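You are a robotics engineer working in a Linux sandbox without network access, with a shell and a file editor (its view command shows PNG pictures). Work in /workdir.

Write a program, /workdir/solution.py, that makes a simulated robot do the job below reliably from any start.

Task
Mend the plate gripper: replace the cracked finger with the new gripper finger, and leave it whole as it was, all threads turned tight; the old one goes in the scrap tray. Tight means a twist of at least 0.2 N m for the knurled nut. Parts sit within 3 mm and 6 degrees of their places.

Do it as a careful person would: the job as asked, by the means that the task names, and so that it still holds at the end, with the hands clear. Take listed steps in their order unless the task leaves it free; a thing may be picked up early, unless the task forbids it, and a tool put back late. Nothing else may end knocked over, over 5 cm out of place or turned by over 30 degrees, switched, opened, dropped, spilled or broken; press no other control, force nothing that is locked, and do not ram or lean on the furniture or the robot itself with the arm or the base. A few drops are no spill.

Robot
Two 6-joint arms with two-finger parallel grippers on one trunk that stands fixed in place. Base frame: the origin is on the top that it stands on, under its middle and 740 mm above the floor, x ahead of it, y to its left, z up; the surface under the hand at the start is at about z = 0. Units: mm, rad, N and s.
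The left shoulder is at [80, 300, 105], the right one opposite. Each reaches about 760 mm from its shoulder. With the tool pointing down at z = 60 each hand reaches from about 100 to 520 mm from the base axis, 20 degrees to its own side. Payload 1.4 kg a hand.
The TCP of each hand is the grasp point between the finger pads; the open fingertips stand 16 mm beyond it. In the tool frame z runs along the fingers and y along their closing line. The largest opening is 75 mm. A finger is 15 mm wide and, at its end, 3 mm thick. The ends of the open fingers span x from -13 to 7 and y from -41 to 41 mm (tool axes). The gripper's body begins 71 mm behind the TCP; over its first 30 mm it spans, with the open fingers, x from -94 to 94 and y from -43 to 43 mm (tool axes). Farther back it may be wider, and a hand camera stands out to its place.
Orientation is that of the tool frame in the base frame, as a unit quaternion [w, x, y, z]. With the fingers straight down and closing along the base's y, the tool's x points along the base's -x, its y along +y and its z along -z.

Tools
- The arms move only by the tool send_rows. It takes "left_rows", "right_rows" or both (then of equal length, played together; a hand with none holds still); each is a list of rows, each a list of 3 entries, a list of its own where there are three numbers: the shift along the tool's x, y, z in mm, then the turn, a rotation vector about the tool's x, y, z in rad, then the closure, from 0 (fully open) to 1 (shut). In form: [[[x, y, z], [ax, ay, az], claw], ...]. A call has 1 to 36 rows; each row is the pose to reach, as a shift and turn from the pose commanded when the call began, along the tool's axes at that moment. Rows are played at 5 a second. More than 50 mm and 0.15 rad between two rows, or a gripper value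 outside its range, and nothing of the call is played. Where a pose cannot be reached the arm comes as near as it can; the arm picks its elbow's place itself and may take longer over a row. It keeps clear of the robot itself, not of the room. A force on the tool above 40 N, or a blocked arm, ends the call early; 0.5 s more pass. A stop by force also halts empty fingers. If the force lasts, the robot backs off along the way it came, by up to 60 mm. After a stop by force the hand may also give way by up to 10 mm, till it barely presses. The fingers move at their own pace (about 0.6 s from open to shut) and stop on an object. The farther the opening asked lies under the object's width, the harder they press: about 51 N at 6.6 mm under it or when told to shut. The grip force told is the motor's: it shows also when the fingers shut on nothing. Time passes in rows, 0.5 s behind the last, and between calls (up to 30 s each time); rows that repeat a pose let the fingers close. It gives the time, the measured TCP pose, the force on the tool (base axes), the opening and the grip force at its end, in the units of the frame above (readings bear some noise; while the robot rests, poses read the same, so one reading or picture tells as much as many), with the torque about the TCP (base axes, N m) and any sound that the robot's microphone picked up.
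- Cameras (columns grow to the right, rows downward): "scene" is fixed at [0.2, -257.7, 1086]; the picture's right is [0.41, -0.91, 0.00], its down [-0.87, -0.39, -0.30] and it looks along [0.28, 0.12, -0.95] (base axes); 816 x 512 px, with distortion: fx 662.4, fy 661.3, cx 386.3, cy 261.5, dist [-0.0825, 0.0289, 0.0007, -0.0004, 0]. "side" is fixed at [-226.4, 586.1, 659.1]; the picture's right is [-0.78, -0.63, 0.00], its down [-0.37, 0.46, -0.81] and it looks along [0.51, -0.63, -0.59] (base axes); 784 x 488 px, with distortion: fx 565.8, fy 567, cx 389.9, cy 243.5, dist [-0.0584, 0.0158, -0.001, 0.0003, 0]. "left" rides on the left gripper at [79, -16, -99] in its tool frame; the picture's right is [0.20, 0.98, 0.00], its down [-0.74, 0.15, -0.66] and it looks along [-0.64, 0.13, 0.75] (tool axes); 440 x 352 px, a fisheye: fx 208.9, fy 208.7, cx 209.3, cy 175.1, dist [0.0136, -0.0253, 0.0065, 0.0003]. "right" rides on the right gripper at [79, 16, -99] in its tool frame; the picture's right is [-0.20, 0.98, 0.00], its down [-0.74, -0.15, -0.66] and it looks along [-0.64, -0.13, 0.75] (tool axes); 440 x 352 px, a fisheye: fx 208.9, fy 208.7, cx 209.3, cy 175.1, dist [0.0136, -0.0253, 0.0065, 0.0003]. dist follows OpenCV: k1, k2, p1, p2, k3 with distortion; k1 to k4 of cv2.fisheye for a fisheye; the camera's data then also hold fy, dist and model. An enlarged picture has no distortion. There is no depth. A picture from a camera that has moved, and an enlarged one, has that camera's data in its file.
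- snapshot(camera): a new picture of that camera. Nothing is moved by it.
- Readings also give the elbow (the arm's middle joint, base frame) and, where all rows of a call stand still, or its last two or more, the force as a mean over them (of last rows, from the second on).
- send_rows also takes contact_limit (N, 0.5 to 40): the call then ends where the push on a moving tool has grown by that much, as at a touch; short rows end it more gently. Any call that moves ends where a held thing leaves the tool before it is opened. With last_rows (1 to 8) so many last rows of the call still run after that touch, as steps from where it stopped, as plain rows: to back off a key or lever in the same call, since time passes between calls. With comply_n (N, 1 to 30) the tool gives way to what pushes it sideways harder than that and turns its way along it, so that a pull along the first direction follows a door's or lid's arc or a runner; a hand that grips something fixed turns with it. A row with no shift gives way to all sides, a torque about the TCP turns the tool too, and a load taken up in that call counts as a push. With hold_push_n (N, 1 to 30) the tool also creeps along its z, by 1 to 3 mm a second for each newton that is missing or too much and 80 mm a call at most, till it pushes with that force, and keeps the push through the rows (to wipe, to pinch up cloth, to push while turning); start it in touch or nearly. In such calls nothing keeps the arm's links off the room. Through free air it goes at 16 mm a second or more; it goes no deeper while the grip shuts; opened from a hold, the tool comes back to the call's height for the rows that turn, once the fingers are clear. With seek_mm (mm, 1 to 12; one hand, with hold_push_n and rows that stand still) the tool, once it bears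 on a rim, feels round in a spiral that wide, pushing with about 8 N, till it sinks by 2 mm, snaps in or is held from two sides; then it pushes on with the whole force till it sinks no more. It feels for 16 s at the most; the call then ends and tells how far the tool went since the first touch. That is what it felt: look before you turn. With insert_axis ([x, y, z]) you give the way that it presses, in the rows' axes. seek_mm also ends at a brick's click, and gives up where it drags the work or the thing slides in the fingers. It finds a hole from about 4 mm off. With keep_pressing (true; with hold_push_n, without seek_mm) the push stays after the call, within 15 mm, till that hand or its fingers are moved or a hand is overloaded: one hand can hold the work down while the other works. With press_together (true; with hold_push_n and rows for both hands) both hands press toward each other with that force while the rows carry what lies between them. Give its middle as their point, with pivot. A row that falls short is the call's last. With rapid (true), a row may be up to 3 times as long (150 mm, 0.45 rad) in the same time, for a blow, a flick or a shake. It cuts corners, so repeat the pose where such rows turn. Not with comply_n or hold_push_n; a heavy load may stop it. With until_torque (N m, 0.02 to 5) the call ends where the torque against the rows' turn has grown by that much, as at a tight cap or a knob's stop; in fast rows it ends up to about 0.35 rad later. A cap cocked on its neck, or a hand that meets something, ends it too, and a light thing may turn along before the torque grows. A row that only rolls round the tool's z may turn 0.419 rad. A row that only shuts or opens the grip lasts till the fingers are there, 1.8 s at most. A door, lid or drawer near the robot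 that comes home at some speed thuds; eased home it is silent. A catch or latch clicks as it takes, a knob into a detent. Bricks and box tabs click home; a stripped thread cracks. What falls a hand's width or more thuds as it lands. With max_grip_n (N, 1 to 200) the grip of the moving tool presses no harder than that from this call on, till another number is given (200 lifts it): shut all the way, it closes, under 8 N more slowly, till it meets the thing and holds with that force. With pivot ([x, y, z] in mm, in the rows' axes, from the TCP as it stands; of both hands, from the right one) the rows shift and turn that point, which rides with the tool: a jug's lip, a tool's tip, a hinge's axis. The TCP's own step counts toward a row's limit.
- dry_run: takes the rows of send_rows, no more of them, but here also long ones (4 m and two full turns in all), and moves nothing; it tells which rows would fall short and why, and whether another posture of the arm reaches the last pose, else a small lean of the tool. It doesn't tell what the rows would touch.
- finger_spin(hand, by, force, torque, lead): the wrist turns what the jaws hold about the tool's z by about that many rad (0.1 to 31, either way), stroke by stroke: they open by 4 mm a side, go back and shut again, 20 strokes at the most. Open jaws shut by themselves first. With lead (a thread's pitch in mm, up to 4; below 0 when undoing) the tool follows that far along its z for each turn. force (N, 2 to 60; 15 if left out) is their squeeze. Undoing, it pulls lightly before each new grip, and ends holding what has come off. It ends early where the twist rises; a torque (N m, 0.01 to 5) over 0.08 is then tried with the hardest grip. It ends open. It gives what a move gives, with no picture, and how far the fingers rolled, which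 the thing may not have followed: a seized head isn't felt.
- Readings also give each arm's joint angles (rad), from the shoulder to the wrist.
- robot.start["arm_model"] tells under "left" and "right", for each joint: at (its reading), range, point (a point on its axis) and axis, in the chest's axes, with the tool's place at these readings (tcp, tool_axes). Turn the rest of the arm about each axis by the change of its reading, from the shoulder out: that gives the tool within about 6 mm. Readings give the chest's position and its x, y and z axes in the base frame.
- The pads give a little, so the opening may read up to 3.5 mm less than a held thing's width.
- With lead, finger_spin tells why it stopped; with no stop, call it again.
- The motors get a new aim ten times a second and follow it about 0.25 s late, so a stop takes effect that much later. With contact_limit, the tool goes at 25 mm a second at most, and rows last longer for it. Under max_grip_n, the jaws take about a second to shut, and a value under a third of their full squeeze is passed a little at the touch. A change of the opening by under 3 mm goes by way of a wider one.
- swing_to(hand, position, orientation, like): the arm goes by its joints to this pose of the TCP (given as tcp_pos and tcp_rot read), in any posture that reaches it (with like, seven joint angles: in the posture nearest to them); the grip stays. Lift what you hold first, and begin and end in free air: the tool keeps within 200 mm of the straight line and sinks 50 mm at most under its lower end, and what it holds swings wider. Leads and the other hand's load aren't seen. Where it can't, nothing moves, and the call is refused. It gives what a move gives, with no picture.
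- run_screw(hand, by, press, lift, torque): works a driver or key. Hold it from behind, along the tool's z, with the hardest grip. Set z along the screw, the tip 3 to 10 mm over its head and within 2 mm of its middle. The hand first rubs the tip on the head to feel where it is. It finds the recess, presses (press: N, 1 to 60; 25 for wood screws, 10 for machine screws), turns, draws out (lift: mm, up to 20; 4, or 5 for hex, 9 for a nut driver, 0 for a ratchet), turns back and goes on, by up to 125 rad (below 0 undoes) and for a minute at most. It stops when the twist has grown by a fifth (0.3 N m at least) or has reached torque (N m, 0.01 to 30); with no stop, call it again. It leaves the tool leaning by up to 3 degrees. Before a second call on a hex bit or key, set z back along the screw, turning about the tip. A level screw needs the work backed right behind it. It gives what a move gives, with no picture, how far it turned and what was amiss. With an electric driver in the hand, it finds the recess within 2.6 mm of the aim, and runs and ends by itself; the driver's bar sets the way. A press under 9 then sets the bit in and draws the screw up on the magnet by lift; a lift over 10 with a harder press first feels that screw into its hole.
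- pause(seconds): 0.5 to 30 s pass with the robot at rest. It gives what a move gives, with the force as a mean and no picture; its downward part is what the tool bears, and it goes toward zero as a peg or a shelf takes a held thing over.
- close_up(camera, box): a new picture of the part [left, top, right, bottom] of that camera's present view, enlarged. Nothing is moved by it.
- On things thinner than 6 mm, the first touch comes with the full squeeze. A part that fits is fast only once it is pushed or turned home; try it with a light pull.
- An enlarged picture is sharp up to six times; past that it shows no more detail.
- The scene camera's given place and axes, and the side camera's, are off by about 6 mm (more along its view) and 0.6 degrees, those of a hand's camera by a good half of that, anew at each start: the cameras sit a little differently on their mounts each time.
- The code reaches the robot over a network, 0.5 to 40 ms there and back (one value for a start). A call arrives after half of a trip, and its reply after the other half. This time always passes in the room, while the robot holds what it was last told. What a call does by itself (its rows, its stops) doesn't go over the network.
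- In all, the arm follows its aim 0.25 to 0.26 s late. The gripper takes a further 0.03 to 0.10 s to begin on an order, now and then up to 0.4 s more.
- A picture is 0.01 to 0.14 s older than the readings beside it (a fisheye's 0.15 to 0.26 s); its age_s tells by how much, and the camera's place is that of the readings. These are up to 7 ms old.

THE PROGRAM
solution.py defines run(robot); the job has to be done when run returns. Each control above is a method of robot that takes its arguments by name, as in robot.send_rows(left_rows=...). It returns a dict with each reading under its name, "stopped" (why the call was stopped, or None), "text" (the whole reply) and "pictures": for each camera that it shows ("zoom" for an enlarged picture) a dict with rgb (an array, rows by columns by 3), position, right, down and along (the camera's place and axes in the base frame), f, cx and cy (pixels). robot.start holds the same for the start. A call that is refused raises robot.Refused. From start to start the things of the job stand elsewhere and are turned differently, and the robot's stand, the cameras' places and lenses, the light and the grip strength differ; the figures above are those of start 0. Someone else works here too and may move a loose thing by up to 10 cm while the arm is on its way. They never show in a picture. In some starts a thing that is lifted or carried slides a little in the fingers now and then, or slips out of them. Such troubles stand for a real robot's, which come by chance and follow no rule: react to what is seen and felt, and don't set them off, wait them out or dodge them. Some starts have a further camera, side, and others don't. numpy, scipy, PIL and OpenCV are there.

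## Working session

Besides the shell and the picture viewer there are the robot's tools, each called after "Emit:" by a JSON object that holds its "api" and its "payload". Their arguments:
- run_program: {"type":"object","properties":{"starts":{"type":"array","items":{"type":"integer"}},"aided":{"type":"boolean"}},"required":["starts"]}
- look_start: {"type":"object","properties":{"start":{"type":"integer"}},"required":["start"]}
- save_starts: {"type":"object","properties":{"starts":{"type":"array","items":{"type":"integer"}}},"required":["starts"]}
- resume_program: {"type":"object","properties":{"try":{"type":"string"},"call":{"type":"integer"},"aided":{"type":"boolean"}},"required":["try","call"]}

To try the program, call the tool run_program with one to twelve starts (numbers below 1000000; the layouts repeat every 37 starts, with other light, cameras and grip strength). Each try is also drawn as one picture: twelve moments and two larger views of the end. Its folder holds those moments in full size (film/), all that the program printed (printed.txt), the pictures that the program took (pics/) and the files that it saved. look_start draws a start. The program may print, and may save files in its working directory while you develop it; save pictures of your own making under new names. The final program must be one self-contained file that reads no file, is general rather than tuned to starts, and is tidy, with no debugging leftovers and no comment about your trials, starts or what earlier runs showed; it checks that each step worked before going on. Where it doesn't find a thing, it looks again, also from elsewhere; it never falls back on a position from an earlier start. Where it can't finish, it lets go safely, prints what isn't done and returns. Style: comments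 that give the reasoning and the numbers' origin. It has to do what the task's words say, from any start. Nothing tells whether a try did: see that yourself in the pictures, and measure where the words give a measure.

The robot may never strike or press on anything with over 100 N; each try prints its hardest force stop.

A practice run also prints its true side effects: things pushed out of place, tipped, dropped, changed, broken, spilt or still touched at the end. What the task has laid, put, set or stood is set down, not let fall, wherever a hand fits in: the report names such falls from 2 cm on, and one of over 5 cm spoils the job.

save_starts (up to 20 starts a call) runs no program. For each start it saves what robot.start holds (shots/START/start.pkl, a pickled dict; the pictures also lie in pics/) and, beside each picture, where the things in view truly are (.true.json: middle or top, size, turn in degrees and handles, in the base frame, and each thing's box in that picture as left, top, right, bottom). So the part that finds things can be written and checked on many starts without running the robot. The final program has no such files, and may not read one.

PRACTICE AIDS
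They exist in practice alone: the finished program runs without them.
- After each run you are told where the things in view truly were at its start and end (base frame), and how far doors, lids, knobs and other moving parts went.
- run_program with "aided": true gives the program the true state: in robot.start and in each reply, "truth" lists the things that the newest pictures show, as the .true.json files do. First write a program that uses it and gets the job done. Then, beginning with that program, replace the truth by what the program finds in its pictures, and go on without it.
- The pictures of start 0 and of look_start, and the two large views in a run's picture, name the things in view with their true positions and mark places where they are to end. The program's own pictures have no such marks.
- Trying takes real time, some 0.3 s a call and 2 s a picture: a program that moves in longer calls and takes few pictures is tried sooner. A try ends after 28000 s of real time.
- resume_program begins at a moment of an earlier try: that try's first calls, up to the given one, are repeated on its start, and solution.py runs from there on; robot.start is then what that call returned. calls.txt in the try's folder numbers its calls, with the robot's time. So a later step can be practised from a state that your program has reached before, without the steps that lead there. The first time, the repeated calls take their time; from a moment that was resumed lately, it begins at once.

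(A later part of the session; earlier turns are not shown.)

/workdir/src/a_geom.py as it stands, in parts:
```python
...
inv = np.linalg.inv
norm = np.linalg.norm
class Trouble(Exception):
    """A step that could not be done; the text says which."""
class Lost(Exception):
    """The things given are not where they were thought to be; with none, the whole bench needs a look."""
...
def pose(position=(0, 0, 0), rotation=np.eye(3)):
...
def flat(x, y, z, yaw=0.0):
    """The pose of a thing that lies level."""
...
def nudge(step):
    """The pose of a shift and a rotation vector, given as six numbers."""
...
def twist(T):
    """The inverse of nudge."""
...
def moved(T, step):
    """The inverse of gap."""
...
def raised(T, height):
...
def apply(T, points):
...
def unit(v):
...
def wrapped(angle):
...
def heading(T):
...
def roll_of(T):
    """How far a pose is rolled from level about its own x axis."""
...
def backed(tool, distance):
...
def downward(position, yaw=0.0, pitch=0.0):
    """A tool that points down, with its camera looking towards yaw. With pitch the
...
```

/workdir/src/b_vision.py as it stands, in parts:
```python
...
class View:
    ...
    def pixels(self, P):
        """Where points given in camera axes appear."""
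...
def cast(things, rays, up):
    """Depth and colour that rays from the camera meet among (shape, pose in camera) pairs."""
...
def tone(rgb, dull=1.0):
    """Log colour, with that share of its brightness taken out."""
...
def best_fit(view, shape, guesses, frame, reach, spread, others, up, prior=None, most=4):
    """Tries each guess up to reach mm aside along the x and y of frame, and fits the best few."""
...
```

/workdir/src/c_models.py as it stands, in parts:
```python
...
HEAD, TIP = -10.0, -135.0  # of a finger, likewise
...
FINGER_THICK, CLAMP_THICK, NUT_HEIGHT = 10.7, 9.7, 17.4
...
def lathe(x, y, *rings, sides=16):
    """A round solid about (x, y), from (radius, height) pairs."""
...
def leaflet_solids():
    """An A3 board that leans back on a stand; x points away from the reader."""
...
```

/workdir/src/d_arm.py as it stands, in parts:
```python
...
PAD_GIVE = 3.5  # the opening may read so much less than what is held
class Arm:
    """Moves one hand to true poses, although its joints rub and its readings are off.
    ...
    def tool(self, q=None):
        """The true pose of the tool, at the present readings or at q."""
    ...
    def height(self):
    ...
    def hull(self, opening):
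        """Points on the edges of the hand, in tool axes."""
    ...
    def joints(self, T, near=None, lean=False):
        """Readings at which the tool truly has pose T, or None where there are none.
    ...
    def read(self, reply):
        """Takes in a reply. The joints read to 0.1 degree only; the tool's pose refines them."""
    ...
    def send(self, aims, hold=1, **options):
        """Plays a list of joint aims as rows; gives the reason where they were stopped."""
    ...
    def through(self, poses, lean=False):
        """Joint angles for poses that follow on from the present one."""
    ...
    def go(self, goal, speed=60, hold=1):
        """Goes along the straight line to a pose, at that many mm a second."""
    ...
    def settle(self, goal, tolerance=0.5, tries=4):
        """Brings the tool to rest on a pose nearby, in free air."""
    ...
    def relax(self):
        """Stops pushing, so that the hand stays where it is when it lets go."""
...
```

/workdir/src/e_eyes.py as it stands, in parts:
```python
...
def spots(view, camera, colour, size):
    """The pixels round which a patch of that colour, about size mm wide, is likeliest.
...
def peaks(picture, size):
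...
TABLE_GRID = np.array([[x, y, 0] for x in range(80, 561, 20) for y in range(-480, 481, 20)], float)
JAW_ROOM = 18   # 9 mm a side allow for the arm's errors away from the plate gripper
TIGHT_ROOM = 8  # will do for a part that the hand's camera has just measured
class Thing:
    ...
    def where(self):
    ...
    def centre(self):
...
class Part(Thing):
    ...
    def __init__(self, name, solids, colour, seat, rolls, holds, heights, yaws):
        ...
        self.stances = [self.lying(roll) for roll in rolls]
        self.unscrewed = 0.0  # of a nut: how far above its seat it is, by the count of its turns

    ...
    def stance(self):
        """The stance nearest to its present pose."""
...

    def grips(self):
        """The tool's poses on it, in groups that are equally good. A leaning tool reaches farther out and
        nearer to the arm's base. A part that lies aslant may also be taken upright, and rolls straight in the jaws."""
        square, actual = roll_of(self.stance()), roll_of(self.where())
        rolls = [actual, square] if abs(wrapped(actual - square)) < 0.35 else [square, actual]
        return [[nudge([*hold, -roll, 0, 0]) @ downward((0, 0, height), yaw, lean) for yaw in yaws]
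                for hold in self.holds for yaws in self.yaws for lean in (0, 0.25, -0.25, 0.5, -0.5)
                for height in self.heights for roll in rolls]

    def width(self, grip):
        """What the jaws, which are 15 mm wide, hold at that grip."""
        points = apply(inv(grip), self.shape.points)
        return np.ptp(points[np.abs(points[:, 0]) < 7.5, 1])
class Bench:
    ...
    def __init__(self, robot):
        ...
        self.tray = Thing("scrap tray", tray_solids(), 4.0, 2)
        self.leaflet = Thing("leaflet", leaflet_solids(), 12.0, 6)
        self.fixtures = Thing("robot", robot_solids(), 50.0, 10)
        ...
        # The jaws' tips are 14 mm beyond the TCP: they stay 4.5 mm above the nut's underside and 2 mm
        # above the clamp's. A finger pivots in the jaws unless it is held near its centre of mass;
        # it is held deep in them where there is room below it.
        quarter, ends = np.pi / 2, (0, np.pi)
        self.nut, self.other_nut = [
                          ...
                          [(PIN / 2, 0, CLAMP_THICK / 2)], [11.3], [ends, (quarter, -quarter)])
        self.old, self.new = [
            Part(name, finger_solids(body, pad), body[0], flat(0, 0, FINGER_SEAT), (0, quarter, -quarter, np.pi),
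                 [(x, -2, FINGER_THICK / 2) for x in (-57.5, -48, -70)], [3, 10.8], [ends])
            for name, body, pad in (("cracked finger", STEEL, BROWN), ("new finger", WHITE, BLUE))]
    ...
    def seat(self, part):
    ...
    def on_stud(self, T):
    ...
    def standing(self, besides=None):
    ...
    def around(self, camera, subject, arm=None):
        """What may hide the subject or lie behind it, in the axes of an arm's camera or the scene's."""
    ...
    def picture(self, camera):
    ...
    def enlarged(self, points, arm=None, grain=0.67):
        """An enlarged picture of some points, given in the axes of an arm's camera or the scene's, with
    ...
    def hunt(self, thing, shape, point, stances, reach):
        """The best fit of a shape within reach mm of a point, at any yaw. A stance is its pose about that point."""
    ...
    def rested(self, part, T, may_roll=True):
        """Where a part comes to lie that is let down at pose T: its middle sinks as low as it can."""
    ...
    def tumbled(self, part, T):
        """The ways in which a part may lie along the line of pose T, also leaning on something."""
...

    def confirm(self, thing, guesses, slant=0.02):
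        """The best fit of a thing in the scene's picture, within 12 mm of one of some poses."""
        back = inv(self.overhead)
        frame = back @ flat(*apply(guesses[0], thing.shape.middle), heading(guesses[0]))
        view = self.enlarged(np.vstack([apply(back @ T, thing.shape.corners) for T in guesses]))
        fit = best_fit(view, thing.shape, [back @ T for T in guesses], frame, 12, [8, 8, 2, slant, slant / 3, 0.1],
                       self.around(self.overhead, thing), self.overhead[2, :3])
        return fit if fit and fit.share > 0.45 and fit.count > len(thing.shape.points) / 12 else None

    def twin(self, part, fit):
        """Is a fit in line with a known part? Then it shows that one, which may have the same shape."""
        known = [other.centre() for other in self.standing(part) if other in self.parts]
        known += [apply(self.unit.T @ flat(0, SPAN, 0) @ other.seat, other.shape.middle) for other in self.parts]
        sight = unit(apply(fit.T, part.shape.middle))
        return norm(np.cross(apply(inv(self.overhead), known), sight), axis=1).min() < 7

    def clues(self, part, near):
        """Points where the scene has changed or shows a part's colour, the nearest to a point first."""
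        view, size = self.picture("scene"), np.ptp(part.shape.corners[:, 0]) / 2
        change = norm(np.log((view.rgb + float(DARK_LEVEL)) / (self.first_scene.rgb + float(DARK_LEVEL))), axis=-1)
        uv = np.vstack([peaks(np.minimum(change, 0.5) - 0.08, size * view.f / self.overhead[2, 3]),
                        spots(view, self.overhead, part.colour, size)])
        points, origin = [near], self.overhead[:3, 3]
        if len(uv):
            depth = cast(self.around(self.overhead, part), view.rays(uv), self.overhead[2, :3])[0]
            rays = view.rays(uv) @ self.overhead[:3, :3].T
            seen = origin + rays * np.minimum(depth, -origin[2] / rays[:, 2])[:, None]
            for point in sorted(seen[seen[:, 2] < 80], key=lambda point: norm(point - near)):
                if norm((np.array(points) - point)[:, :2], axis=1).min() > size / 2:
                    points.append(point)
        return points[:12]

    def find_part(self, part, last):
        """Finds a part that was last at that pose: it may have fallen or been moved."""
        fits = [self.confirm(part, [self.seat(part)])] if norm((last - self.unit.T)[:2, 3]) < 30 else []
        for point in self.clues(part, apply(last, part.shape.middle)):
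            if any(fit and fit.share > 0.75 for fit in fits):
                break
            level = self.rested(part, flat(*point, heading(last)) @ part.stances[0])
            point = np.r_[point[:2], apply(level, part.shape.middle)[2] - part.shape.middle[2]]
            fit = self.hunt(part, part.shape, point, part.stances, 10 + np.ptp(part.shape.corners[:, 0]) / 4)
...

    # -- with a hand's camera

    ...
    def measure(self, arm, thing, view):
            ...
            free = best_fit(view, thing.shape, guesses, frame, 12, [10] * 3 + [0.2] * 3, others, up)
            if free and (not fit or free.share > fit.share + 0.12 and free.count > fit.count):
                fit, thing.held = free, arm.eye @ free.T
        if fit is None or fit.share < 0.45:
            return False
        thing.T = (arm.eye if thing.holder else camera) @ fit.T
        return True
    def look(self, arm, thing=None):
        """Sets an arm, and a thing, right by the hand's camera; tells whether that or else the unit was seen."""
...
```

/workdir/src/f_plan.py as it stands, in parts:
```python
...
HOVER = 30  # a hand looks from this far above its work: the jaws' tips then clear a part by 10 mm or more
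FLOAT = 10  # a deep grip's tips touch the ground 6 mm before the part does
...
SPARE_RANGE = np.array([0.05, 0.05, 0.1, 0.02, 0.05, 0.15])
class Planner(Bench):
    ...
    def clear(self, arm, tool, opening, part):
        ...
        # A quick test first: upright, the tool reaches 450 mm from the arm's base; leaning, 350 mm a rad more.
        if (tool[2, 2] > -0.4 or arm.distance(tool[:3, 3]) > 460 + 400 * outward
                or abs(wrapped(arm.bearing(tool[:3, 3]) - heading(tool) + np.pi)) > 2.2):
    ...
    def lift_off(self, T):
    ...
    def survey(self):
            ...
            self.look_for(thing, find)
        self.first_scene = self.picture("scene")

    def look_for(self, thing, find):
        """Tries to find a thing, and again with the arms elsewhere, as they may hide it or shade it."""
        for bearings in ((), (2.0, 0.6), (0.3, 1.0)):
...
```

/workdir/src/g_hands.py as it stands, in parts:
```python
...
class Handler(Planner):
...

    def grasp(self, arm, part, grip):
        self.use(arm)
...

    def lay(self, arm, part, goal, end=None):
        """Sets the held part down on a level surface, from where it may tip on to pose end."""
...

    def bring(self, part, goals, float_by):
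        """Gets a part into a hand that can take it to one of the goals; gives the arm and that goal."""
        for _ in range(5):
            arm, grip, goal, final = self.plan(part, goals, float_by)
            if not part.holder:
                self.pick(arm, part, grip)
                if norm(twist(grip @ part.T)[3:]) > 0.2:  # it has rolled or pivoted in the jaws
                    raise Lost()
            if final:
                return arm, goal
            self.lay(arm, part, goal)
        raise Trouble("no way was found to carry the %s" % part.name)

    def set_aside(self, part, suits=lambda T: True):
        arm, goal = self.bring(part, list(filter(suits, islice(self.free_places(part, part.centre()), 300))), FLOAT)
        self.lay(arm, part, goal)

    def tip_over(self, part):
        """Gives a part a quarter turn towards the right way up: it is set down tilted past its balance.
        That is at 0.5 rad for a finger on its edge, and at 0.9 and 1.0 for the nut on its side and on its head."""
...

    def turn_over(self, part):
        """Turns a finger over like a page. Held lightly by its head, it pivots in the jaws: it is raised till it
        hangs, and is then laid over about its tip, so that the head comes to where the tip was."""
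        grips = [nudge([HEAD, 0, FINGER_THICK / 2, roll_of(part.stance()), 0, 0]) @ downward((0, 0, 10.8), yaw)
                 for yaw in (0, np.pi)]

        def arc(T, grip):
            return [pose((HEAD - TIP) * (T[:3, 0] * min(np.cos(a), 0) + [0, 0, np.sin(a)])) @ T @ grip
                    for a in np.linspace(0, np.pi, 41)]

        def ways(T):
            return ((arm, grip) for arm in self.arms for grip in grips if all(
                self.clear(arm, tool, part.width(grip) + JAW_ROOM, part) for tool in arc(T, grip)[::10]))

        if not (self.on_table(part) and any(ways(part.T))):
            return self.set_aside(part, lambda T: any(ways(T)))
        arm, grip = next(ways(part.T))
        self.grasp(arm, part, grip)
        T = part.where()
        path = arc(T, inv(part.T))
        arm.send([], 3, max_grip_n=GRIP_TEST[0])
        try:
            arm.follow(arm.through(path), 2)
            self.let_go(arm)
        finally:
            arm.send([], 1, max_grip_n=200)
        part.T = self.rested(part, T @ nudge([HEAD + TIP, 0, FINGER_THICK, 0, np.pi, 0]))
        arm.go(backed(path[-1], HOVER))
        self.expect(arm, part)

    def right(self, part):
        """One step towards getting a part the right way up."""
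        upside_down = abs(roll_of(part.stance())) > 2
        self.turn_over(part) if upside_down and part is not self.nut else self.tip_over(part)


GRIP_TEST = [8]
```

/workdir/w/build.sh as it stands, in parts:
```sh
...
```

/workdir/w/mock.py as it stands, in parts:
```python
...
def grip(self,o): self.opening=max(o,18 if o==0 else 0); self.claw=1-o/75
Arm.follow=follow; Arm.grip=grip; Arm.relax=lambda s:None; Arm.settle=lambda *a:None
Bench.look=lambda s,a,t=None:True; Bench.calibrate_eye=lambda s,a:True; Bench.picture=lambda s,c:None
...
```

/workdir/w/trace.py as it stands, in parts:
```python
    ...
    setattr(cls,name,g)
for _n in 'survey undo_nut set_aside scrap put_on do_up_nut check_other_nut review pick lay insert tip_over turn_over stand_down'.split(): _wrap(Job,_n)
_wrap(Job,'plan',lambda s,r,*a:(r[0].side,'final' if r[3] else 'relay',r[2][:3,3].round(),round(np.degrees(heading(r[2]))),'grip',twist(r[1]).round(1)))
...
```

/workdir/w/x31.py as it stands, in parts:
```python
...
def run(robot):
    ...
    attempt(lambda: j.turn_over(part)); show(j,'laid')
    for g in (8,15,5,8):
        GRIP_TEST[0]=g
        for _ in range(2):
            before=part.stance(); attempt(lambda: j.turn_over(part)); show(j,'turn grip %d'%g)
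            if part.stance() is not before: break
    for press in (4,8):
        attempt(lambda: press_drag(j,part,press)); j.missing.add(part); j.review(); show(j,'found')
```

```bash
cd /workdir; for s in 4 21 1; do echo == $s; grep -v "^   fit\|^> \(pick\|lay\|review\)" runs/036_start$s/trace.txt | sed 's/array//g; s/  */ /g' | cut -c1-170; done
```

```text
== 4
> survey t=0
> turn_over new finger t=27.0
> set_aside new finger t=27.0
 plan new finger 10.00: ('right', 'final', ([ 348., -205., 0.]), 63, 'grip', ([-57.5, -2. , 8.3, -0. , 3.1, -0. ]))
laid believed [ 319. -260. 6.] 0 true ([311.0, -258.0, 6.0], -27.0, 0) t 91.0
> turn_over new finger t=91.0
turn grip 8 believed [ 307. -275. 5.] 180 true ([252.0, -365.0, 6.0], -26.0, 0) t 120.1
> turn_over new finger t=120.1
turn grip 15 believed [ 312. -254. 5.] 0 true ([305.0, -257.0, 6.0], -27.0, 0) t 149.9
> turn_over new finger t=149.9
!! Lost ['new finger'] in turn_over grasp t 158.1
 find_part new finger : (True, (([ 311., -256., 5.]), ([ 3., 2., 63.])), ([305.0, -257.0, 6.0], -27.0, 0))
turn grip 5 believed [ 311. -256. 5.] 3 true ([305.0, -257.0, 6.0], -27.0, 0) t 169.2
> turn_over new finger t=169.2
> set_aside new finger t=169.2
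 plan new finger 10.00: ('right', 'final', ([ 348., -205., 0.]), 63, 'grip', ([-57.5, -1.4, 16.1, -0. , 3.1, -0.1]))
turn grip 5 believed [ 316. -256. 7.] 0 true ([308.0, -256.0, 6.0], -26.0, 0) t 239.2
> turn_over new finger t=239.2
!! Lost ['new finger'] in turn_over expect t 271.0
 find_part new finger : (True, (([ 252., -362., 5.]), ([ 3., 2., 65.])), ([244.0, -363.0, 6.0], -26.0, 0))
turn grip 8 believed [ 252. -362. 5.] 3 true ([244.0, -363.0, 6.0], -26.0, 0) t 281.2
> turn_over new finger t=281.2
> set_aside new finger t=281.2
 plan new finger 10.00: ('right', 'final', ([ 326., -324., 0.]), 65, 'grip', ([-57.5, -1.4, 16.1, -0. , 3.1, -0.1]))
turn grip 8 believed [ 302. -379. 6.] -1 true ([292.0, -375.0, 6.0], -25.0, 0) t 384.5
pressed dz 1.7 believed [ 301. -378. 7.] -1 true ([292.0, -375.0, 6.0], -25.0, 0) t 397.1
dragged [-27. 13. -0.] dz 2.4 believed [ 274. -365. 7.] -1 true ([283.0, -371.0, 6.0], -26.0, 0) t 399.5
 find_part new finger : (True, (([ 290., -370., 5.]), ([ 2., 1., 64.])), ([283.0, -371.0, 6.0], -26.0, 0))
found believed [ 290. -370. 5.] 2 true ([283.0, -371.0, 6.0], -26.0, 0) t 408.5
pressed dz 1.2 believed [ 292. -373. 8.] 1 true ([283.0, -371.0, 6.0], -26.0, 0) t 441.1
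dragged [ 27. -13. -0.] dz 1.7 believed [ 319. -386. 7.] 1 true ([285.0, -372.0, 6.0], -26.0, 4) t 443.6
 find_part new finger : (True, (([ 291., -370., 7.]), ([ 3., 1., 64.])), ([284.0, -372.0, 6.0], -26.0, 0))
found believed [ 291. -370. 7.] 3 true ([284.0, -372.0, 6.0], -26.0, 0) t 452.6
t 452.6
calls 237 cpu 207
== 21
> survey t=0
> turn_over new finger t=26.5
> set_aside new finger t=26.5
 plan new finger 10.00: ('right', 'final', ([ 360., -394., 0.]), -13, 'grip', ([-57.5, -2. , 8.3, -0. , 3.1, -0. ]))
laid believed [ 299. -378. 5.] 0 true ([300.0, -368.0, 6.0], -105.0, 0) t 87.3
> turn_over new finger t=87.3
turn grip 8 believed [ 275. -367. 5.] 180 true ([176.0, -333.0, 6.0], -105.0, 0) t 119.3
> turn_over new finger t=119.3
> set_aside new finger t=119.3
 plan new finger 10.00: ('right', 'final', ([ 256., -356., 11.]), 135, 'grip', ([-57.5, -2. , -5.4, 0. , -0. , 0. ]))
!! Lost ['new finger'] in pick grasp t 145.8
 find_part new finger : (True, (([ 175., -338., 5.]), ([ 2., -0., -15.])), ([176.0, -333.0, 6.0], -105.0, 0))
turn grip 15 believed [ 175. -338. 5.] 2 true ([176.0, -333.0, 6.0], -105.0, 0) t 151.6
> turn_over new finger t=151.6
> set_aside new finger t=151.6
 plan new finger 10.00: ('right', 'final', ([ 360., -396., 0.]), -15, 'grip', ([-48. , -1.5, 16.1, -0. , -2.6, 0.1]))
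!! Lost ['new finger'] in pick grasp t 213.7
 find_part new finger : (True, (([ 174., -339., 5.]), ([ 3., -0., -16.])), ([176.0, -334.0, 6.0], -106.0, 0))
turn grip 5 believed [ 174. -339. 5.] 3 true ([176.0, -334.0, 6.0], -106.0, 0) t 221.2
> turn_over new finger t=221.2
> set_aside new finger t=221.2
 plan new finger 10.00: ('right', 'final', ([ 359., -397., 0.]), -16, 'grip', ([-48. , -1.5, 16.1, -0. , -2.6, 0.1]))
 [135] ('send_rows', 290.8, ['the right forearm leant on something, up to 6 N'])
turn grip 5 believed [ 301. -380. 12.] 2 true ([301.0, -376.0, 6.0], -106.0, 0) t 295.2
> turn_over new finger t=295.2
!! Lost ['new finger'] in turn_over expect t 331.0
 find_part new finger : (True, (([ 177., -341., 8.]), ([ 3., 1., -17.])), ([179.0, -336.0, 6.0], -106.0, 0))
turn grip 8 believed [ 177. -341. 8.] 3 true ([179.0, -336.0, 6.0], -106.0, 0) t 341.0
> turn_over new finger t=341.0
> set_aside new finger t=341.0
 plan new finger 10.00: ('right', 'final', ([ 359., -398., 0.]), -17, 'grip', ([-57.5, -1.4, 16.1, -0. , -2.6, 0.1]))
turn grip 8 believed [ 301. -379. 15.] 1 true ([301.0, -377.0, 6.0], -107.0, 0) t 450.6
pressed dz -0.5 believed [ 302. -381. 14.] 1 true ([301.0, -377.0, 6.0], -107.0, 0) t 461.9
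dragged [ 9. 29. 0.] dz -0.6 believed [ 311. -352. 14.] 1 true ([307.0, -360.0, 6.0], -102.0, 0) t 464.4
 find_part new finger : (True, (([ 304., -363., 9.]), ([ 3., 0., -12.])), ([307.0, -360.0, 6.0], -102.0, 0))
found believed [ 304. -363. 9.] 3 true ([307.0, -360.0, 6.0], -102.0, 0) t 473.3
 find_part new finger : (True, (([ 232., -360., 6.]), ([ 3., 0., -10.])), ([234.0, -355.0, 6.0], -100.0, 0))
 find_part new finger : (True, (([ 232., -360., 6.]), ([ 3., 0., -10.])), ([234.0, -355.0, 6.0], -100.0, 0))
found believed [ 232. -360. 6.] 3 true ([234.0, -355.0, 6.0], -100.0, 0) t 510.0
t 510.0
calls 251 cpu 315
== 1
> survey t=0
> turn_over new finger t=40.0
> set_aside new finger t=40.0
 plan new finger 10.00: ('right', 'final', ([ 381., -288., 0.]), -7, 'grip', ([-57.5, -2. , 8.3, -0. , 3.1, -0. ]))
laid believed [ 316. -279. 6.] 0 true ([304.0, -298.0, 6.0], -98.0, 0) t 105.8
> turn_over new finger t=105.8
turn grip 8 believed [ 290. -280. 5.] 180 true ([177.0, -282.0, 6.0], -99.0, 0) t 134.1
> turn_over new finger t=134.1
turn grip 15 believed [ 309. -284. 6.] 0 true ([296.0, -303.0, 6.0], -100.0, 0) t 165.4
> turn_over new finger t=165.4
turn grip 5 believed [ 283. -283. 6.] 180 true ([170.0, -282.0, 6.0], -101.0, 0) t 195.7
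> turn_over new finger t=195.7
!! Lost ['new finger'] in turn_over expect t 203.2
 find_part new finger : (True, (([ 181., -263., 5.]), ([ 5., -0., -10.])), ([170.0, -282.0, 6.0], -101.0, 0))
turn grip 8 believed [ 181. -263. 5.] 5 true ([170.0, -282.0, 6.0], -101.0, 0) t 211.7
 [134] ('send_rows', 268.0, ["right hand out of reach, approached as far as the arm can: row 13 (row 13: the arm would meet the robot's body; short by 5.0 mm and 0.017 ra
 find_part new finger : (True, (([ 179., -261., 13.]), ([ 6., 0., -10.])), ([170.0, -282.0, 6.0], -101.0, 0))
found believed [ 179. -261. 13.] 6 true ([170.0, -282.0, 6.0], -101.0, 0) t 270.6
 [150] ('send_rows', 318.2, ["right hand out of reach, approached as far as the arm can: row 20 (row 20: the arm would meet the robot's body; short by 11.0 mm and 0.035 r
 find_part new finger : (True, (([212., -8., 58.]), ([-54., 53., -79.])), ([257.0, 8.0, 42.0], 90.0, 180))
found believed [212. -8. 58.] -69 true ([257.0, 8.0, 42.0], 90.0, 180) t 320.7
t 320.7
calls 180 cpu 390
```

```bash
cd /workdir; python3 - <<'EOF'
import pickle,numpy as np
L=pickle.load(open('runs/036_start4/log.pkl','rb'))
idx=[i for i,(n,k,r) in enumerate(L) if k.get('max_grip_n',200)<100]
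for i0 in idx[:3]:
  for i in range(i0-1,i0+5):
    n,k,r=L[i]
    if 'right_tcp_pos' in r: print(i,n,len(k.get('right_rows',[])),k.get('max_grip_n'),r['right_tcp_pos'],r['right_gripper_width'],r['right_grip_force'],[(t['centre'],t['yaw'],t.get('tilt')) for t in r.get('truth',[]) if t['name']=='gripper finger' and t['centre'][1]<-100])
L=pickle.load(open('runs/036_start21/log.pkl','rb'))
print(L[135][2]['text'][:900])
EOF
```

```text
54 send_rows 3 None [335.7, -212.8, 15.7] 23.3 50.0 [([312.0, -258.0, 6.0], -27.0, 0)]
55 send_rows 3 8 [335.8, -212.8, 15.8] 23.6 10.8 [([312.0, -258.0, 6.0], -27.0, 0)]
56 send_rows 36 None [283.7, -307.6, 71.2] 23.6 10.1 [([260.0, -353.0, 61.0], -27.0, 1)]
57 send_rows 8 None [275.2, -319.6, 15.3] 23.6 10.5 [([252.0, -365.0, 6.0], -26.0, 1)]
58 send_rows 1 None [275.0, -319.3, 15.5] 23.6 10.6 [([252.0, -365.0, 6.0], -26.0, 1)]
59 send_rows 3 None [269.0, -316.9, 16.5] 41.4 0.0 [([252.0, -365.0, 6.0], -26.0, 0)]
74 send_rows 3 None [274.3, -320.8, 14.9] 23.0 50.5 [([253.0, -365.0, 6.0], -27.0, 0)]
75 send_rows 3 15 [274.5, -320.8, 14.9] 23.7 17.4 [([253.0, -365.0, 6.0], -27.0, 0)]
76 send_rows 36 None [323.3, -225.3, 68.7] 23.7 17.5 [([300.0, -268.0, 59.0], -27.0, 1)]
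77 send_rows 8 None [327.3, -213.3, 15.5] 23.7 17.5 [([304.0, -257.0, 6.0], -27.0, 1)]
78 send_rows 1 None [327.2, -213.4, 15.8] 23.7 17.5 [([304.0, -257.0, 6.0], -27.0, 1)]
79 send_rows 3 None [329.4, -215.0, 16.4] 41.3 0.1 [([305.0, -257.0, 6.0], -27.0, 0)]
146 send_rows 3 None [327.4, -213.1, 17.5] 23.4 50.1 [([307.0, -255.0, 6.0], -26.0, 0)]
147 send_rows 3 8 [327.4, -213.1, 17.5] 23.9 10.4 [([307.0, -255.0, 6.0], -26.0, 0)]
148 send_rows 36 None [275.2, -308.6, 71.2] 23.9 10.8 [([254.0, -350.0, 58.0], -26.0, 1)]
149 send_rows 8 None [265.5, -320.8, 17.6] 23.9 10.6 [([244.0, -363.0, 6.0], -26.0, 1)]
150 send_rows 1 None [265.0, -320.3, 18.0] 23.9 11.0 [([244.0, -363.0, 6.0], -26.0, 1)]
151 send_rows 3 None [264.7, -320.4, 18.2] 41.8 0.0 [([244.0, -363.0, 6.0], -26.0, 0)]
clock: 290.8
left_tcp_pos: [96.7, 515.8, 124.0]
left_tcp_rot: [-0.005, -0.65, 0.76, -0.01]
left_contact_force: [0.3, 0.7, -0.5]
left_mean force: [-0.11, -0.25, -0.08]
left_torque: [-0.01, 0.04, -0.05]
left_gripper_width: 74.8
left_grip_force: 0.1
left_joint angles: [-1.41, -0.016, 0.0, 1.848, 1.33, 1.562, 0.005]
left_elbow: [63.3, 317.7, 366.9]
right_tcp_pos: [311.6, -382.4, 19.7]
right_tcp_rot: [-0.252, 0.156, 0.955, 0.024]
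right_contact_force: [-0.6, 0.2, 8.8]
right_mean force: [-1.04, 0.2, 8.61]
right_torque: [-0.08, -0.19, -0.09]
right_gripper_width: 19.1
right_grip_force: 51.8
right_joint angles: [-0.305, 0.695, 0.0, 1.524, 1.433, 1.595, 0.024]
right_elbow: [242.9, -356.1, 309.0]
right joints allow a turn about the tool's z of: [2.094, -2.094]
the right forearm leant on something, up to 6 N
chest position: [-0.0, 0.2, 105.0]
chest axes: [[1.0, 0.0, 0.0001], [0.0, 1.0, -0.0001], [-0.
```

```bash
cd /workdir; cat > /tmp/t.py <<'EOF'
exec(open('/workdir/w/mock.py').read().split("if __name__")[0])
j,d=make(28); j.survey(); part=j.new
for a in j.arms: a.calibrated=True
arm=j.arms[0]; j.leaflet.T=None; j.rest.T=None; j.unit.T=flat(2000,0,0)
print(arm.low,arm.high)
def ok(tool):
    q=arm.joints(tool); P=apply(tool,arm.hull(42))
    return q is not None and (np.minimum(q - arm.low, arm.high - q) > SPARE_RANGE).all() and min(P[:,2].min(),j.room(P,part))>0.3
def path(T,yaw,l0,l1,l2):
    # T upright frame at the head hold on the table, x away from the tip
    L=125; out=[]; s=1 if yaw==0 else -1
    phi1=l0+l1
    for f in np.linspace(0,1,5):
        out.append(T@downward((0,0,17+(L+10)*np.sin(f*np.pi/2)),yaw,s*(-l0+f*phi1)))
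    for f in np.linspace(0,1,5):
        phi=phi1+(np.pi-phi1)*f
        out.append(T@downward((L*(np.cos(phi)-np.cos(phi1)),0,12+5*f+L*np.sin(phi)),yaw,s*(l1+(l2-l1)*f)))
    return out
for l0,l1,l2 in ((0.65,1.15,0.5),(0.5,1.3,0.3),(0.2,1.6,0.3)):
 print(l0,l1,l2)
 for r in (240,290,340,390):
  print(r,' | '.join(' '.join(''.join('o' if ok(t) else '.' for t in path(flat(60+r,-300,0,yaw),g,l0,l1,l2)) for g in (0,np.pi)) for yaw in np.radians([0,30,60,90,120])))
EOF
python3 /tmp/t.py
```

```text
[-2.55 -1.5   0.55 -1.5   0.07 -2.02] [2.98 2.02 3.02 1.5  3.07 2.02]
0.65 1.15 0.5
240 .ooo...... .......... | oooo...... .......... | oooooooooo ..oooooooo | ooo....... .oo.....oo | oo........ ooo......o
290 .oooooo... .......... | .ooooooooo .......ooo | oooooooooo ..oooooooo | ooo....... ooo.....oo | oo........ ooo.......
340 .ooooooooo .......... | .ooooooooo .......... | .ooooooooo ..oooooooo | ooo....... ooo.....oo | o......... oo........
390 ..oooooooo .......... | ..oooooooo .......... | .ooooooooo ...ooooooo | ooo....... ooo......o | o......... oo........
0.5 1.3 0.3
240 oooo...... .......... | oooo.....o .......... | oooo...ooo ..oooooooo | ooo....... ooo.....oo | o......... ooo......o
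290 .ooooo.... .......... | oooooooooo ........o. | oooooooooo ..oooooooo | ooo....... ooo.....oo | o......... oo.......o
340 .ooooooooo .......... | .ooooooooo .......... | oooooooooo ..oooooooo | ooo....... ooo.....oo | o......... oo.......o
390 .ooooooooo .......... | .ooooooooo .......... | .ooooooooo ..oooooooo | ooo......o ooo.....oo | o......... oo........
0.2 1.6 0.3
240 ooo....... .......... | ooo......o .......... | oooo....oo .ooo..oooo | oo........ ooo.....oo | o......... oo.......o
290 oooo...... .......... | oooo..oooo .......oo. | oooo...ooo .ooo..oooo | oo........ ooo.....oo | o......... oo.......o
340 oooo..oooo .......... | oooooooooo .......... | oooo..oooo .ooo..oooo | ooo....... ooo.....oo | .......... oo.......o
390 oooooooooo .......... | oooooooooo .......... | oooo..oooo ..oo..oooo | oo.......o oo.......o | .......... oo........
```

```bash
cd /workdir; cat > /tmp/e2.py <<'EOF'
exec(open('/workdir/w/ed.py').read())
# ---- parts
sub('e_','''        self.unscrewed = 0.0  # of a nut''','''        self.misses = 0       # how often in a row a hand has failed to pick it up
        self.unscrewed = 0.0  # of a nut''')
between('e_','    def grips(self):','    def width(self, grip):','''    def grips(self):
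        """The tool's poses on it, in groups that are equally good; after a miss another hold comes first.
        A leaning tool reaches farther out and nearer to the arm's base. A part that lies aslant may be
        taken upright all the same, and rolls straight in the jaws."""
        square, actual = roll_of(self.stance()), roll_of(self.where())
        aslant = abs(wrapped(actual - square))
        rolls = [square] if aslant < 0.1 else [actual] if aslant < 0.35 else [square, actual]
        return [[nudge([*hold, -roll, 0, 0]) @ downward((0, 0, height), yaw, lean) for yaw in yaws]
                for hold in np.roll(self.holds, -self.misses, 0) for yaws in self.yaws
                for lean in (0, 0.25, -0.25, 0.5, -0.5) for height in self.heights for roll in rolls]

''')
sub('e_','''        # above the clamp's. A finger pivots in the jaws unless it is held near its centre of mass;
        # it is held deep in them where there is room below it.
''','''        # above the clamp's. A finger is best held at its centre of mass, and deep in the jaws where there
        # is room below it.
''')
sub('e_','''[(x, -2, FINGER_THICK / 2) for x in (-57.5, -48, -70)], [3, 10.8], [ends])''','''holds, [3, 10.8], [ends])''')
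sub('e_','''        self.old, self.new = [
''','''        holds = [(x, y, FINGER_THICK / 2) for x, y in ((-57.5, -2), (-70, -2), (-48, -2), (-88, -1.5), (HEAD, 0))]
        self.old, self.new = [
''')
sub('e_','leaflet_solids(), 12.0, 6)','leaflet_solids(), 12.0, 15)')
# ---- finding
between('e_','    def confirm(self, thing, guesses, slant=0.02):','    # -- with a hand\'s camera','''    def confirm(self, thing, guesses, slant=0.02):
        """The best fit of a thing in the scene's picture, within 12 mm of one of some poses."""
        back = inv(self.overhead)
        frame = back @ flat(*apply(guesses[0], thing.shape.middle), heading(guesses[0]))
        view = self.enlarged(np.vstack([apply(back @ T, thing.shape.corners) for T in guesses]))
        fit = best_fit(view, thing.shape, [back @ T for T in guesses], frame, 12, [8, 8, 2, slant, slant / 2, 0.1],
                       self.around(self.overhead, thing), self.overhead[2, :3], most=10)
        return fit if fit and fit.hued and fit.share > 0.5 and fit.count > len(thing.shape.points) / 12 else None

    def mistaken(self, part, fit, change):
        """Does a fit show something else: a known part, or what has been there from the start?"""
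        middle = apply(fit.T, part.shape.middle)
        known = [other.centre() for other in self.standing(part) if other in self.parts] + [self.other_nut.centre()]
        uv = self.scene.pixels(apply(fit.T, np.vstack(part.shape.cores))).astype(np.float32)
        same = np.median(cv2.remap(change, uv[:, :1], uv[:, 1:], cv2.INTER_LINEAR)) < CHANGE
        return (norm(np.cross(apply(inv(self.overhead), known), unit(middle)), axis=1).min() < 7
                or same and norm(apply(self.overhead, middle) - part.first_place) > 60)

    def clues(self, part, near, view, change):
        """Points where the scene has changed or shows a part's colour, the nearest to a point first."""
        size = np.ptp(part.shape.corners[:, 0]) / 2
        uv = np.vstack([peaks(np.minimum(change, 0.5) - CHANGE, size * view.f / self.overhead[2, 3]),
                        spots(view, self.overhead, part.colour, size)])
        points, origin = [near], self.overhead[:3, 3]
        if len(uv):
            depth = cast(self.around(self.overhead, part), view.rays(uv), self.overhead[2, :3])[0]
            rays = view.rays(uv) @ self.overhead[:3, :3].T
            seen = origin + rays * np.minimum(depth, -origin[2] / rays[:, 2])[:, None]
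            for point in sorted(seen[seen[:, 2] < 80], key=lambda point: norm(point - near)):
                if norm((np.array(points) - point)[:, :2], axis=1).min() > size / 2:
                    points.append(point)
        return points[:12]

    def find_part(self, part, last):
        """Finds a part that was last at that pose: it may have fallen or been moved."""
        fits = [self.confirm(part, [self.seat(part)])] if norm((last - self.unit.T)[:2, 3]) < 30 else []
        view = self.picture("scene")
        change = norm(tone(view.rgb, 0) - tone(self.first_scene.rgb, 0), axis=-1)
        for point in self.clues(part, apply(last, part.shape.middle), view, change):
            if any(fit and fit.share > 0.75 for fit in fits):
                break
            level = self.rested(part, flat(*point, heading(last)) @ part.stances[0])
            point = np.r_[point[:2], apply(level, part.shape.middle)[2] - part.shape.middle[2]]
            fit = self.hunt(part, part.shape, point, part.stances, 10 + np.ptp(part.shape.corners[:, 0]) / 4)
            # How it can lie depends on where it is, which the first, looser round tells better.
            for slant in (0.15, 0.04) if fit and fit.share > 0.3 else ():
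                closer = self.confirm(part, self.tumbled(part, self.overhead @ fit.T), slant)
                if closer and not self.mistaken(part, closer, change):
                    fit, closer.doubt = closer, slant
                    fits.append(fit)
        best = max(filter(None, fits), default=None,
                   key=lambda fit: fit.share * np.sqrt(fit.count) * (1 - getattr(fit, "doubt", 0)))
        if best:
            part.T = self.overhead @ best.T
        return best is not None

''')
sub('e_','''JAW_ROOM = 18 ''','''CHANGE = 0.08   # in log colour; the scene's grain makes less than that
JAW_ROOM = 18 ''')
sub('f_','''        self.first_scene = self.picture("scene")
''','''        self.first_scene = self.picture("scene")
        for part in self.parts:
            part.first_place = part.centre()
''')
sub('e_','''            if free and (not fit or free.share > fit.share + 0.12 and free.count > fit.count):
                fit, thing.held = free, arm.eye @ free.T
        if fit is None or fit.share < 0.45:
            return False
''','''            if free and free.hued and (not fit or free.share > fit.share + 0.12 and free.count > fit.count):
                fit, thing.held = free, arm.eye @ free.T
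        # Half of a finger fits its own mirror image. The nut's knurls and the tray's rim spoil a part of their outlines.
        if not (fit and fit.hued and fit.share > (0.45 if thing in (self.nut, self.tray) else 0.57)):
            return False
''')
# ---- handling
between('g_','    def grasp(self, arm, part, grip):','    def lay(self, arm, part, goal, end=None):','''    def reach_for(self, arm, part, grip):
        """Brings the open jaws down round a part, as far as they get; gives the pose that they were meant for."""
        self.use(arm)
        arm.grip(part.width(grip) + (JAW_ROOM if self.serves(arm, part, grip, part.T) else TIGHT_ROOM))
        self.travel(arm, backed(part.T @ grip, HOVER))
        for _ in range(3):
            self.expect(arm, part)
            above = backed(part.T @ grip, HOVER - 8)
            aside = norm(twist(inv(above) @ arm.tool())[:2])
            arm.go(above)
            if aside < 4:  # else the picture was taken too far aside to trust
                break
        if arm.go(part.T @ grip, 40):
            raise Lost(part)
        return part.T @ grip

    def grasp(self, arm, part, grip):
        goal, opening = self.reach_for(arm, part, grip), arm.opening
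        if arm.height() > goal[2, 3] + 6:  # a jaw has landed on something
            raise Lost(part)
        arm.settle(goal, 1.0)
        if apply(goal, arm.hull(opening))[:, 2].min() < 3.5:  # only the tips can hold it, so they feel for the table
            arm.go(raised(goal, -3), 20)
        arm.grip(0)
        if not CLAMP_THICK - PAD_GIVE < arm.opening < part.width(grip) + PAD_GIVE:  # no part is thinner than the clamp
            arm.grip(opening)
            raise Lost(part)
        self.take(arm, part, grip)

    def pick(self, arm, part, grip):
        self.grasp(arm, part, grip)
        arm.go(raised(arm.tool(), self.lift_off(part.where()) + 3), 30)
        self.look(arm, part)

    def shift(self, part):
        """Slides a part away from something low that it lies against. A jaw may stand on that, and pinch its top."""
        arm, grip = next((option for height in (4, 7) for option in self.options(part) if self.serves(
            option[0], part, option[1], raised(part.T, height), TIGHT_ROOM)), (None, None))
        if arm is None:
            raise Trouble("no hand gets at the %s" % part.name)
        goal, opening = self.reach_for(arm, part, grip), arm.opening
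        points = apply(part.T, part.shape.points)
        way = max(lathe(0, 0, (25, 0), sides=12), key=lambda way: sum(self.room(points + k * way, part) for k in (1, 2)))
        arm.grip(0)
        arm.go(pose(way) @ goal, 25)
        arm.relax()
        arm.grip(opening)
        part.T = pose(way) @ part.T
        raise Lost(part)

''')
between('g_','    def bring(self, part, goals, float_by):','    def set_aside(self','''    def bring(self, part, goals, float_by):
        """Gets a part into a hand that can take it to one of the goals; gives the arm and that goal."""
        for _ in range(5):
            try:
                if part.misses % 3 == 2 and not self.on_stud(part.T):
                    self.shift(part)
                arm, grip, goal, final = self.plan(part, goals, float_by)
                if not part.holder:
                    self.pick(arm, part, grip)
            finally:
                part.misses = 0 if part.holder else part.misses + 1
            if norm(twist(grip @ part.T)[3:]) > 0.2:  # it has rolled or pivoted in the jaws, so the plan may not hold
                continue
            if final:
                return arm, goal
            self.lay(arm, part, goal)
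        raise Trouble("no way was found to carry the %s" % part.name)

''')
between('g_','    def turn_over(self, part):','    def right(self, part):','''    def turn_over(self, part):
        """Turns a finger over like a page. Held by its head, it is swung till it points down and 0.25 rad beyond.
        Then its tip is set on the table, which pivots it on in the jaws while the head comes down."""
        hold, length, past = nudge([HEAD, 0, FINGER_THICK / 2, roll_of(part.stance()), 0, 0]), HEAD - TIP, 1.8

        def swing(T):
            """The tool's poses, for the angles that the finger goes through. It pivots 12 mm beyond the TCP."""
            return [backed(T @ hold @ downward(
                (length * (np.cos(max(a, past)) - np.cos(past)), 0,
                 length * np.sin(a) + np.interp(a, [0, 0.1, past - 0.2, past, np.pi], [0, 12, 12, -3, -3])),
                0, np.interp(a, [0, past, 2.2, np.pi], [-0.5, past - 0.5, past - 0.5, 0.3])), 12)
                for a in np.linspace(0, np.pi, 41)]

        def able(T):
            return [arm for arm in self.arms if all(
                self.clear(arm, raised(tool, 3), part.width(grip) + JAW_ROOM, part) for tool in swing(T)[::4])]

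        grip = swing(np.eye(4))[0]
        if not (self.on_table(part) and able(part.T)):
            return self.set_aside(part, able)
        arm = able(part.T)[0]
        self.grasp(arm, part, grip)
        T = self.rested(part, part.where())
        arm.send([], 3, max_grip_n=12)  # enough to carry it level, and under 1 N at its tip pivots it
        try:
            arm.follow(arm.through(swing(T)[1:]), 2)
            self.let_go(arm)
        finally:
            arm.send([], 1, max_grip_n=200)
        part.T = T @ nudge([2 * HEAD - length * (1 + np.cos(past)), 0, FINGER_THICK, 0, np.pi, 0])
        arm.go(backed(arm.tool(), HOVER))
        self.expect(arm, part)

''')
sub('g_','''

GRIP_TEST = [8]
''','')
sub('/workdir/w/mock.py','Arm.follow=follow;','Arm.send=lambda *a,**k:None; Arm.follow=follow;')
sub('/workdir/w/trace.py',"tip_over turn_over","tip_over turn_over shift")
EOF
python3 /tmp/e2.py
cat > /tmp/t.py <<'EOF'
exec(open('/workdir/w/mock.py').read().split("if __name__")[0])
for s in map(int,sys.argv[1:]):
  j,d=make(s); j.survey(); part=j.new; t=time.time(); out=''
  try:
    for k in range(2):
      j.turn_over(part); out+=' %s %s %.1f'%(LOG,part.centre().round(),roll_of(part.T)); LOG.clear()
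  except Trouble as e: out+=' TROUBLE '+str(e)
  print(s,out,'%.0fs'%(time.time()-t),flush=True)
EOF
echo 28 4 21 3 1 2 6 22 | xargs -P2 -n4 python3 /tmp/t.py
```

```text
28  TROUBLE there is no room for the new finger 9s
1  TROUBLE there is no room for the new finger 10s
4  TROUBLE there is no room for the new finger 10s
2  TROUBLE there is no room for the new finger 11s
21  TROUBLE there is no room for the new finger 11s
6  TROUBLE there is no room for the new finger 12s
3  TROUBLE there is no room for the new finger 8s
22  TROUBLE there is no room for the new finger 14s
```

```bash
cd /workdir; sed -i 's/tool\[2, 2\] > -0.4 or/tool[2, 2] > -0.2 or/' src/f_plan.py; echo 28 4 21 3 1 2 6 22 | xargs -P2 -n4 python3 /tmp/t.py
```

```text
28  ['new>l'] [320. 440.   5.] 0.0 [] [326. 436.   5.] 3.1 13s
1  ['new>r'] [ 320. -360.    5.] 0.0 [] [ 323. -366.    5.] -3.1 14s
4  ['new>r'] [ 340. -320.    5.] 0.0 [] [ 344. -326.    5.] -3.1 15s
2  ['new>r'] [ 320. -240.    5.] 0.0 [] [ 325. -245.    5.] -3.1 16s
21  ['new>r'] [ 320. -400.    5.] 0.0 [] [ 322. -407.    5.] 3.1 15s
6  ['new>r'] [ 360. -360.    5.] 0.0 [] [ 364. -354.    5.] 3.1 14s
3  TROUBLE there is no room for the new finger 7s
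22  ['new>r'] [ 280. -440.    5.] 0.0 [] [ 280. -447.    5.] 3.1 16s
```

```bash
cd /workdir; python3 - <<'EOF'
exec(open('/workdir/w/ed.py').read())
sub('g_','''    def set_aside(self, part, suits=lambda T: True):
        arm, goal = self.bring(part, list(filter(suits, islice(self.free_places(part, part.centre()), 300))), FLOAT)
''','''    def set_aside(self, part, suits=lambda T: True, choice=300):
        arm, goal = self.bring(part, list(islice(filter(suits, self.free_places(part, part.centre())), choice)), FLOAT)
''')
sub('g_','return self.set_aside(part, able)','return self.set_aside(part, able, 20)')
sub('/workdir/w/x31.py','''    for g in (8,15,5,8):
        GRIP_TEST[0]=g
        for _ in range(2):
            before=part.stance(); attempt(lambda: j.turn_over(part)); show(j,'turn grip %d'%g)
            if part.stance() is not before: break
    for press in (4,8):
        attempt(lambda: press_drag(j,part,press)); j.missing.add(part); j.review(); show(j,'found')
''','''    for g in range(5):
        attempt(lambda: j.turn_over(part)); show(j,'turn')
''')
EOF
echo 3 11 | xargs -P2 -n1 python3 /tmp/t.py; w/build.sh w/x31.py w/devhook.py w/trace.py
```

```text
11  ['new>r'] [ 320. -180.    5.] 0.0 [] [ 320. -173.    5.] -3.1 15s
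3  ['new>l(relay)p0.5', 'new>rs'] [ 360. -200.    5.] 0.0 [] [ 365. -205.    5.] -3.1 45s
```

Emit:
{"api": "run_program", "payload": {"starts": [4,28,2], "aided": true}}

```text
start 4: the program ran to its end; ended at 286 s after 138 calls; force stops 0; side effects: none; picture: runs/037_start4/film.png
truly, at the start (base frame, mm): gripper finger middle [257.0, 8.0, 42.0], turned 90.0 degrees; finger clamp middle [307.0, 8.0, 52.0], turned -90.0 degrees; gripper finger middle [196.0, -202.0, 23.0], turned -117.0 degrees; finger clamp middle [307.0, -108.0, 52.0], turned -90.0 degrees; knurled nut middle [318.0, 8.0, 65.0], turned -90.0 degrees; knurled nut middle [318.0, -108.0, 65.0], turned -90.0 degrees; cracked finger middle [257.0, -108.0, 42.0], turned -90.0 degrees; scrap top [217.0, 131.0, 4.0], turned -81.0 degrees; leaflet middle [555.0, -344.0, 133.0], turned -78.0 degrees; spares rest middle [197.0, -203.0, 9.0], turned -117.0 degrees; scrap tray middle [217.0, 131.0, 15.0], turned -81.0 degrees
truly, at the end (base frame, mm): gripper finger middle [257.0, 8.0, 42.0], turned 90.0 degrees; finger clamp middle [307.0, 8.0, 52.0], turned -90.0 degrees; gripper finger middle [306.0, -465.0, 6.0], turned -178.0 degrees; finger clamp middle [307.0, -108.0, 52.0], turned -90.0 degrees; knurled nut middle [318.0, 8.0, 65.0], turned -90.0 degrees; knurled nut middle [318.0, -108.0, 65.0], turned -90.0 degrees; cracked finger middle [257.0, -108.0, 42.0], turned -90.0 degrees; scrap top [217.0, 131.0, 4.0], turned -81.0 degrees; spares rest middle [197.0, -203.0, 9.0], turned -117.0 degrees; scrap tray middle [217.0, 131.0, 15.0], turned -81.0 degrees
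<run_path>.Trouble: no hand gets at the new finger

start 28: the program ran to its end; ended at 283 s after 145 calls; force stops 0; side effects: none; picture: runs/037_start28/film.png
truly, at the start (base frame, mm): gripper finger middle [157.0, 158.0, 42.0], turned 90.0 degrees; finger clamp middle [207.0, 158.0, 52.0], turned -90.0 degrees; gripper finger middle [167.0, -82.0, 23.0], turned -120.0 degrees; finger clamp middle [207.0, 42.0, 52.0], turned -90.0 degrees; knurled nut middle [218.0, 158.0, 65.0], turned -90.0 degrees; knurled nut middle [218.0, 42.0, 65.0], turned -90.0 degrees; cracked finger middle [157.0, 42.0, 42.0], turned -90.0 degrees; scrap top [262.0, 303.0, 4.0], turned -94.0 degrees; scrap tray middle [262.0, 303.0, 15.0], turned -94.0 degrees; leaflet middle [453.0, -179.0, 133.0], turned -100.0 degrees; spares rest middle [169.0, -83.0, 9.0], turned -120.0 degrees
truly, at the end (base frame, mm): gripper finger middle [157.0, 158.0, 42.0], turned 90.0 degrees; finger clamp middle [207.0, 158.0, 52.0], turned -90.0 degrees; gripper finger middle [341.0, 442.0, 6.0], turned 59.0 degrees; finger clamp middle [207.0, 42.0, 52.0], turned -90.0 degrees; knurled nut middle [218.0, 158.0, 65.0], turned -90.0 degrees; knurled nut middle [218.0, 42.0, 65.0], turned -90.0 degrees; cracked finger middle [157.0, 42.0, 42.0], turned -90.0 degrees; scrap top [255.0, 303.0, 4.0], turned -94.0 degrees; scrap tray middle [255.0, 303.0, 15.0], turned -94.0 degrees
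<run_path>.Trouble: no hand gets at the new finger

start 2: the program ran to its end; ended at 111 s after 43 calls; force stops 0; side effects: none; picture: runs/037_start2/film.png
truly, at the start (base frame, mm): gripper finger middle [257.0, 108.0, 42.0], turned 90.0 degrees; finger clamp middle [307.0, 108.0, 52.0], turned -90.0 degrees; gripper finger middle [241.0, -104.0, 23.0], turned -102.0 degrees; finger clamp middle [307.0, -8.0, 52.0], turned -90.0 degrees; knurled nut middle [318.0, 108.0, 65.0], turned -90.0 degrees; knurled nut middle [318.0, -8.0, 65.0], turned -90.0 degrees; cracked finger middle [257.0, -8.0, 42.0], turned -90.0 degrees; scrap top [298.0, 275.0, 4.0], turned -107.0 degrees; scrap tray middle [298.0, 275.0, 15.0], turned -107.0 degrees; leaflet middle [595.0, -216.0, 133.0], turned -96.0 degrees; spares rest middle [242.0, -104.0, 9.0], turned -102.0 degrees
truly, at the end (base frame, mm): gripper finger middle [257.0, 108.0, 42.0], turned 90.0 degrees; finger clamp middle [307.0, 108.0, 52.0], turned -90.0 degrees; gripper finger middle [308.0, -231.0, 6.0], turned -132.0 degrees; finger clamp middle [307.0, -8.0, 52.0], turned -90.0 degrees; knurled nut middle [318.0, 108.0, 65.0], turned -90.0 degrees; knurled nut middle [318.0, -8.0, 65.0], turned -90.0 degrees; cracked finger middle [257.0, -8.0, 42.0], turned -90.0 degrees; scrap top [298.0, 275.0, 4.0], turned -107.0 degrees; spares rest middle [242.0, -104.0, 9.0], turned -102.0 degrees; leaflet middle [595.0, -216.0, 133.0], turned -96.0 degrees; scrap tray middle [298.0, 275.0, 15.0], turned -107.0 degrees
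<run_path>.Trouble: no hand gets at the new finger
```

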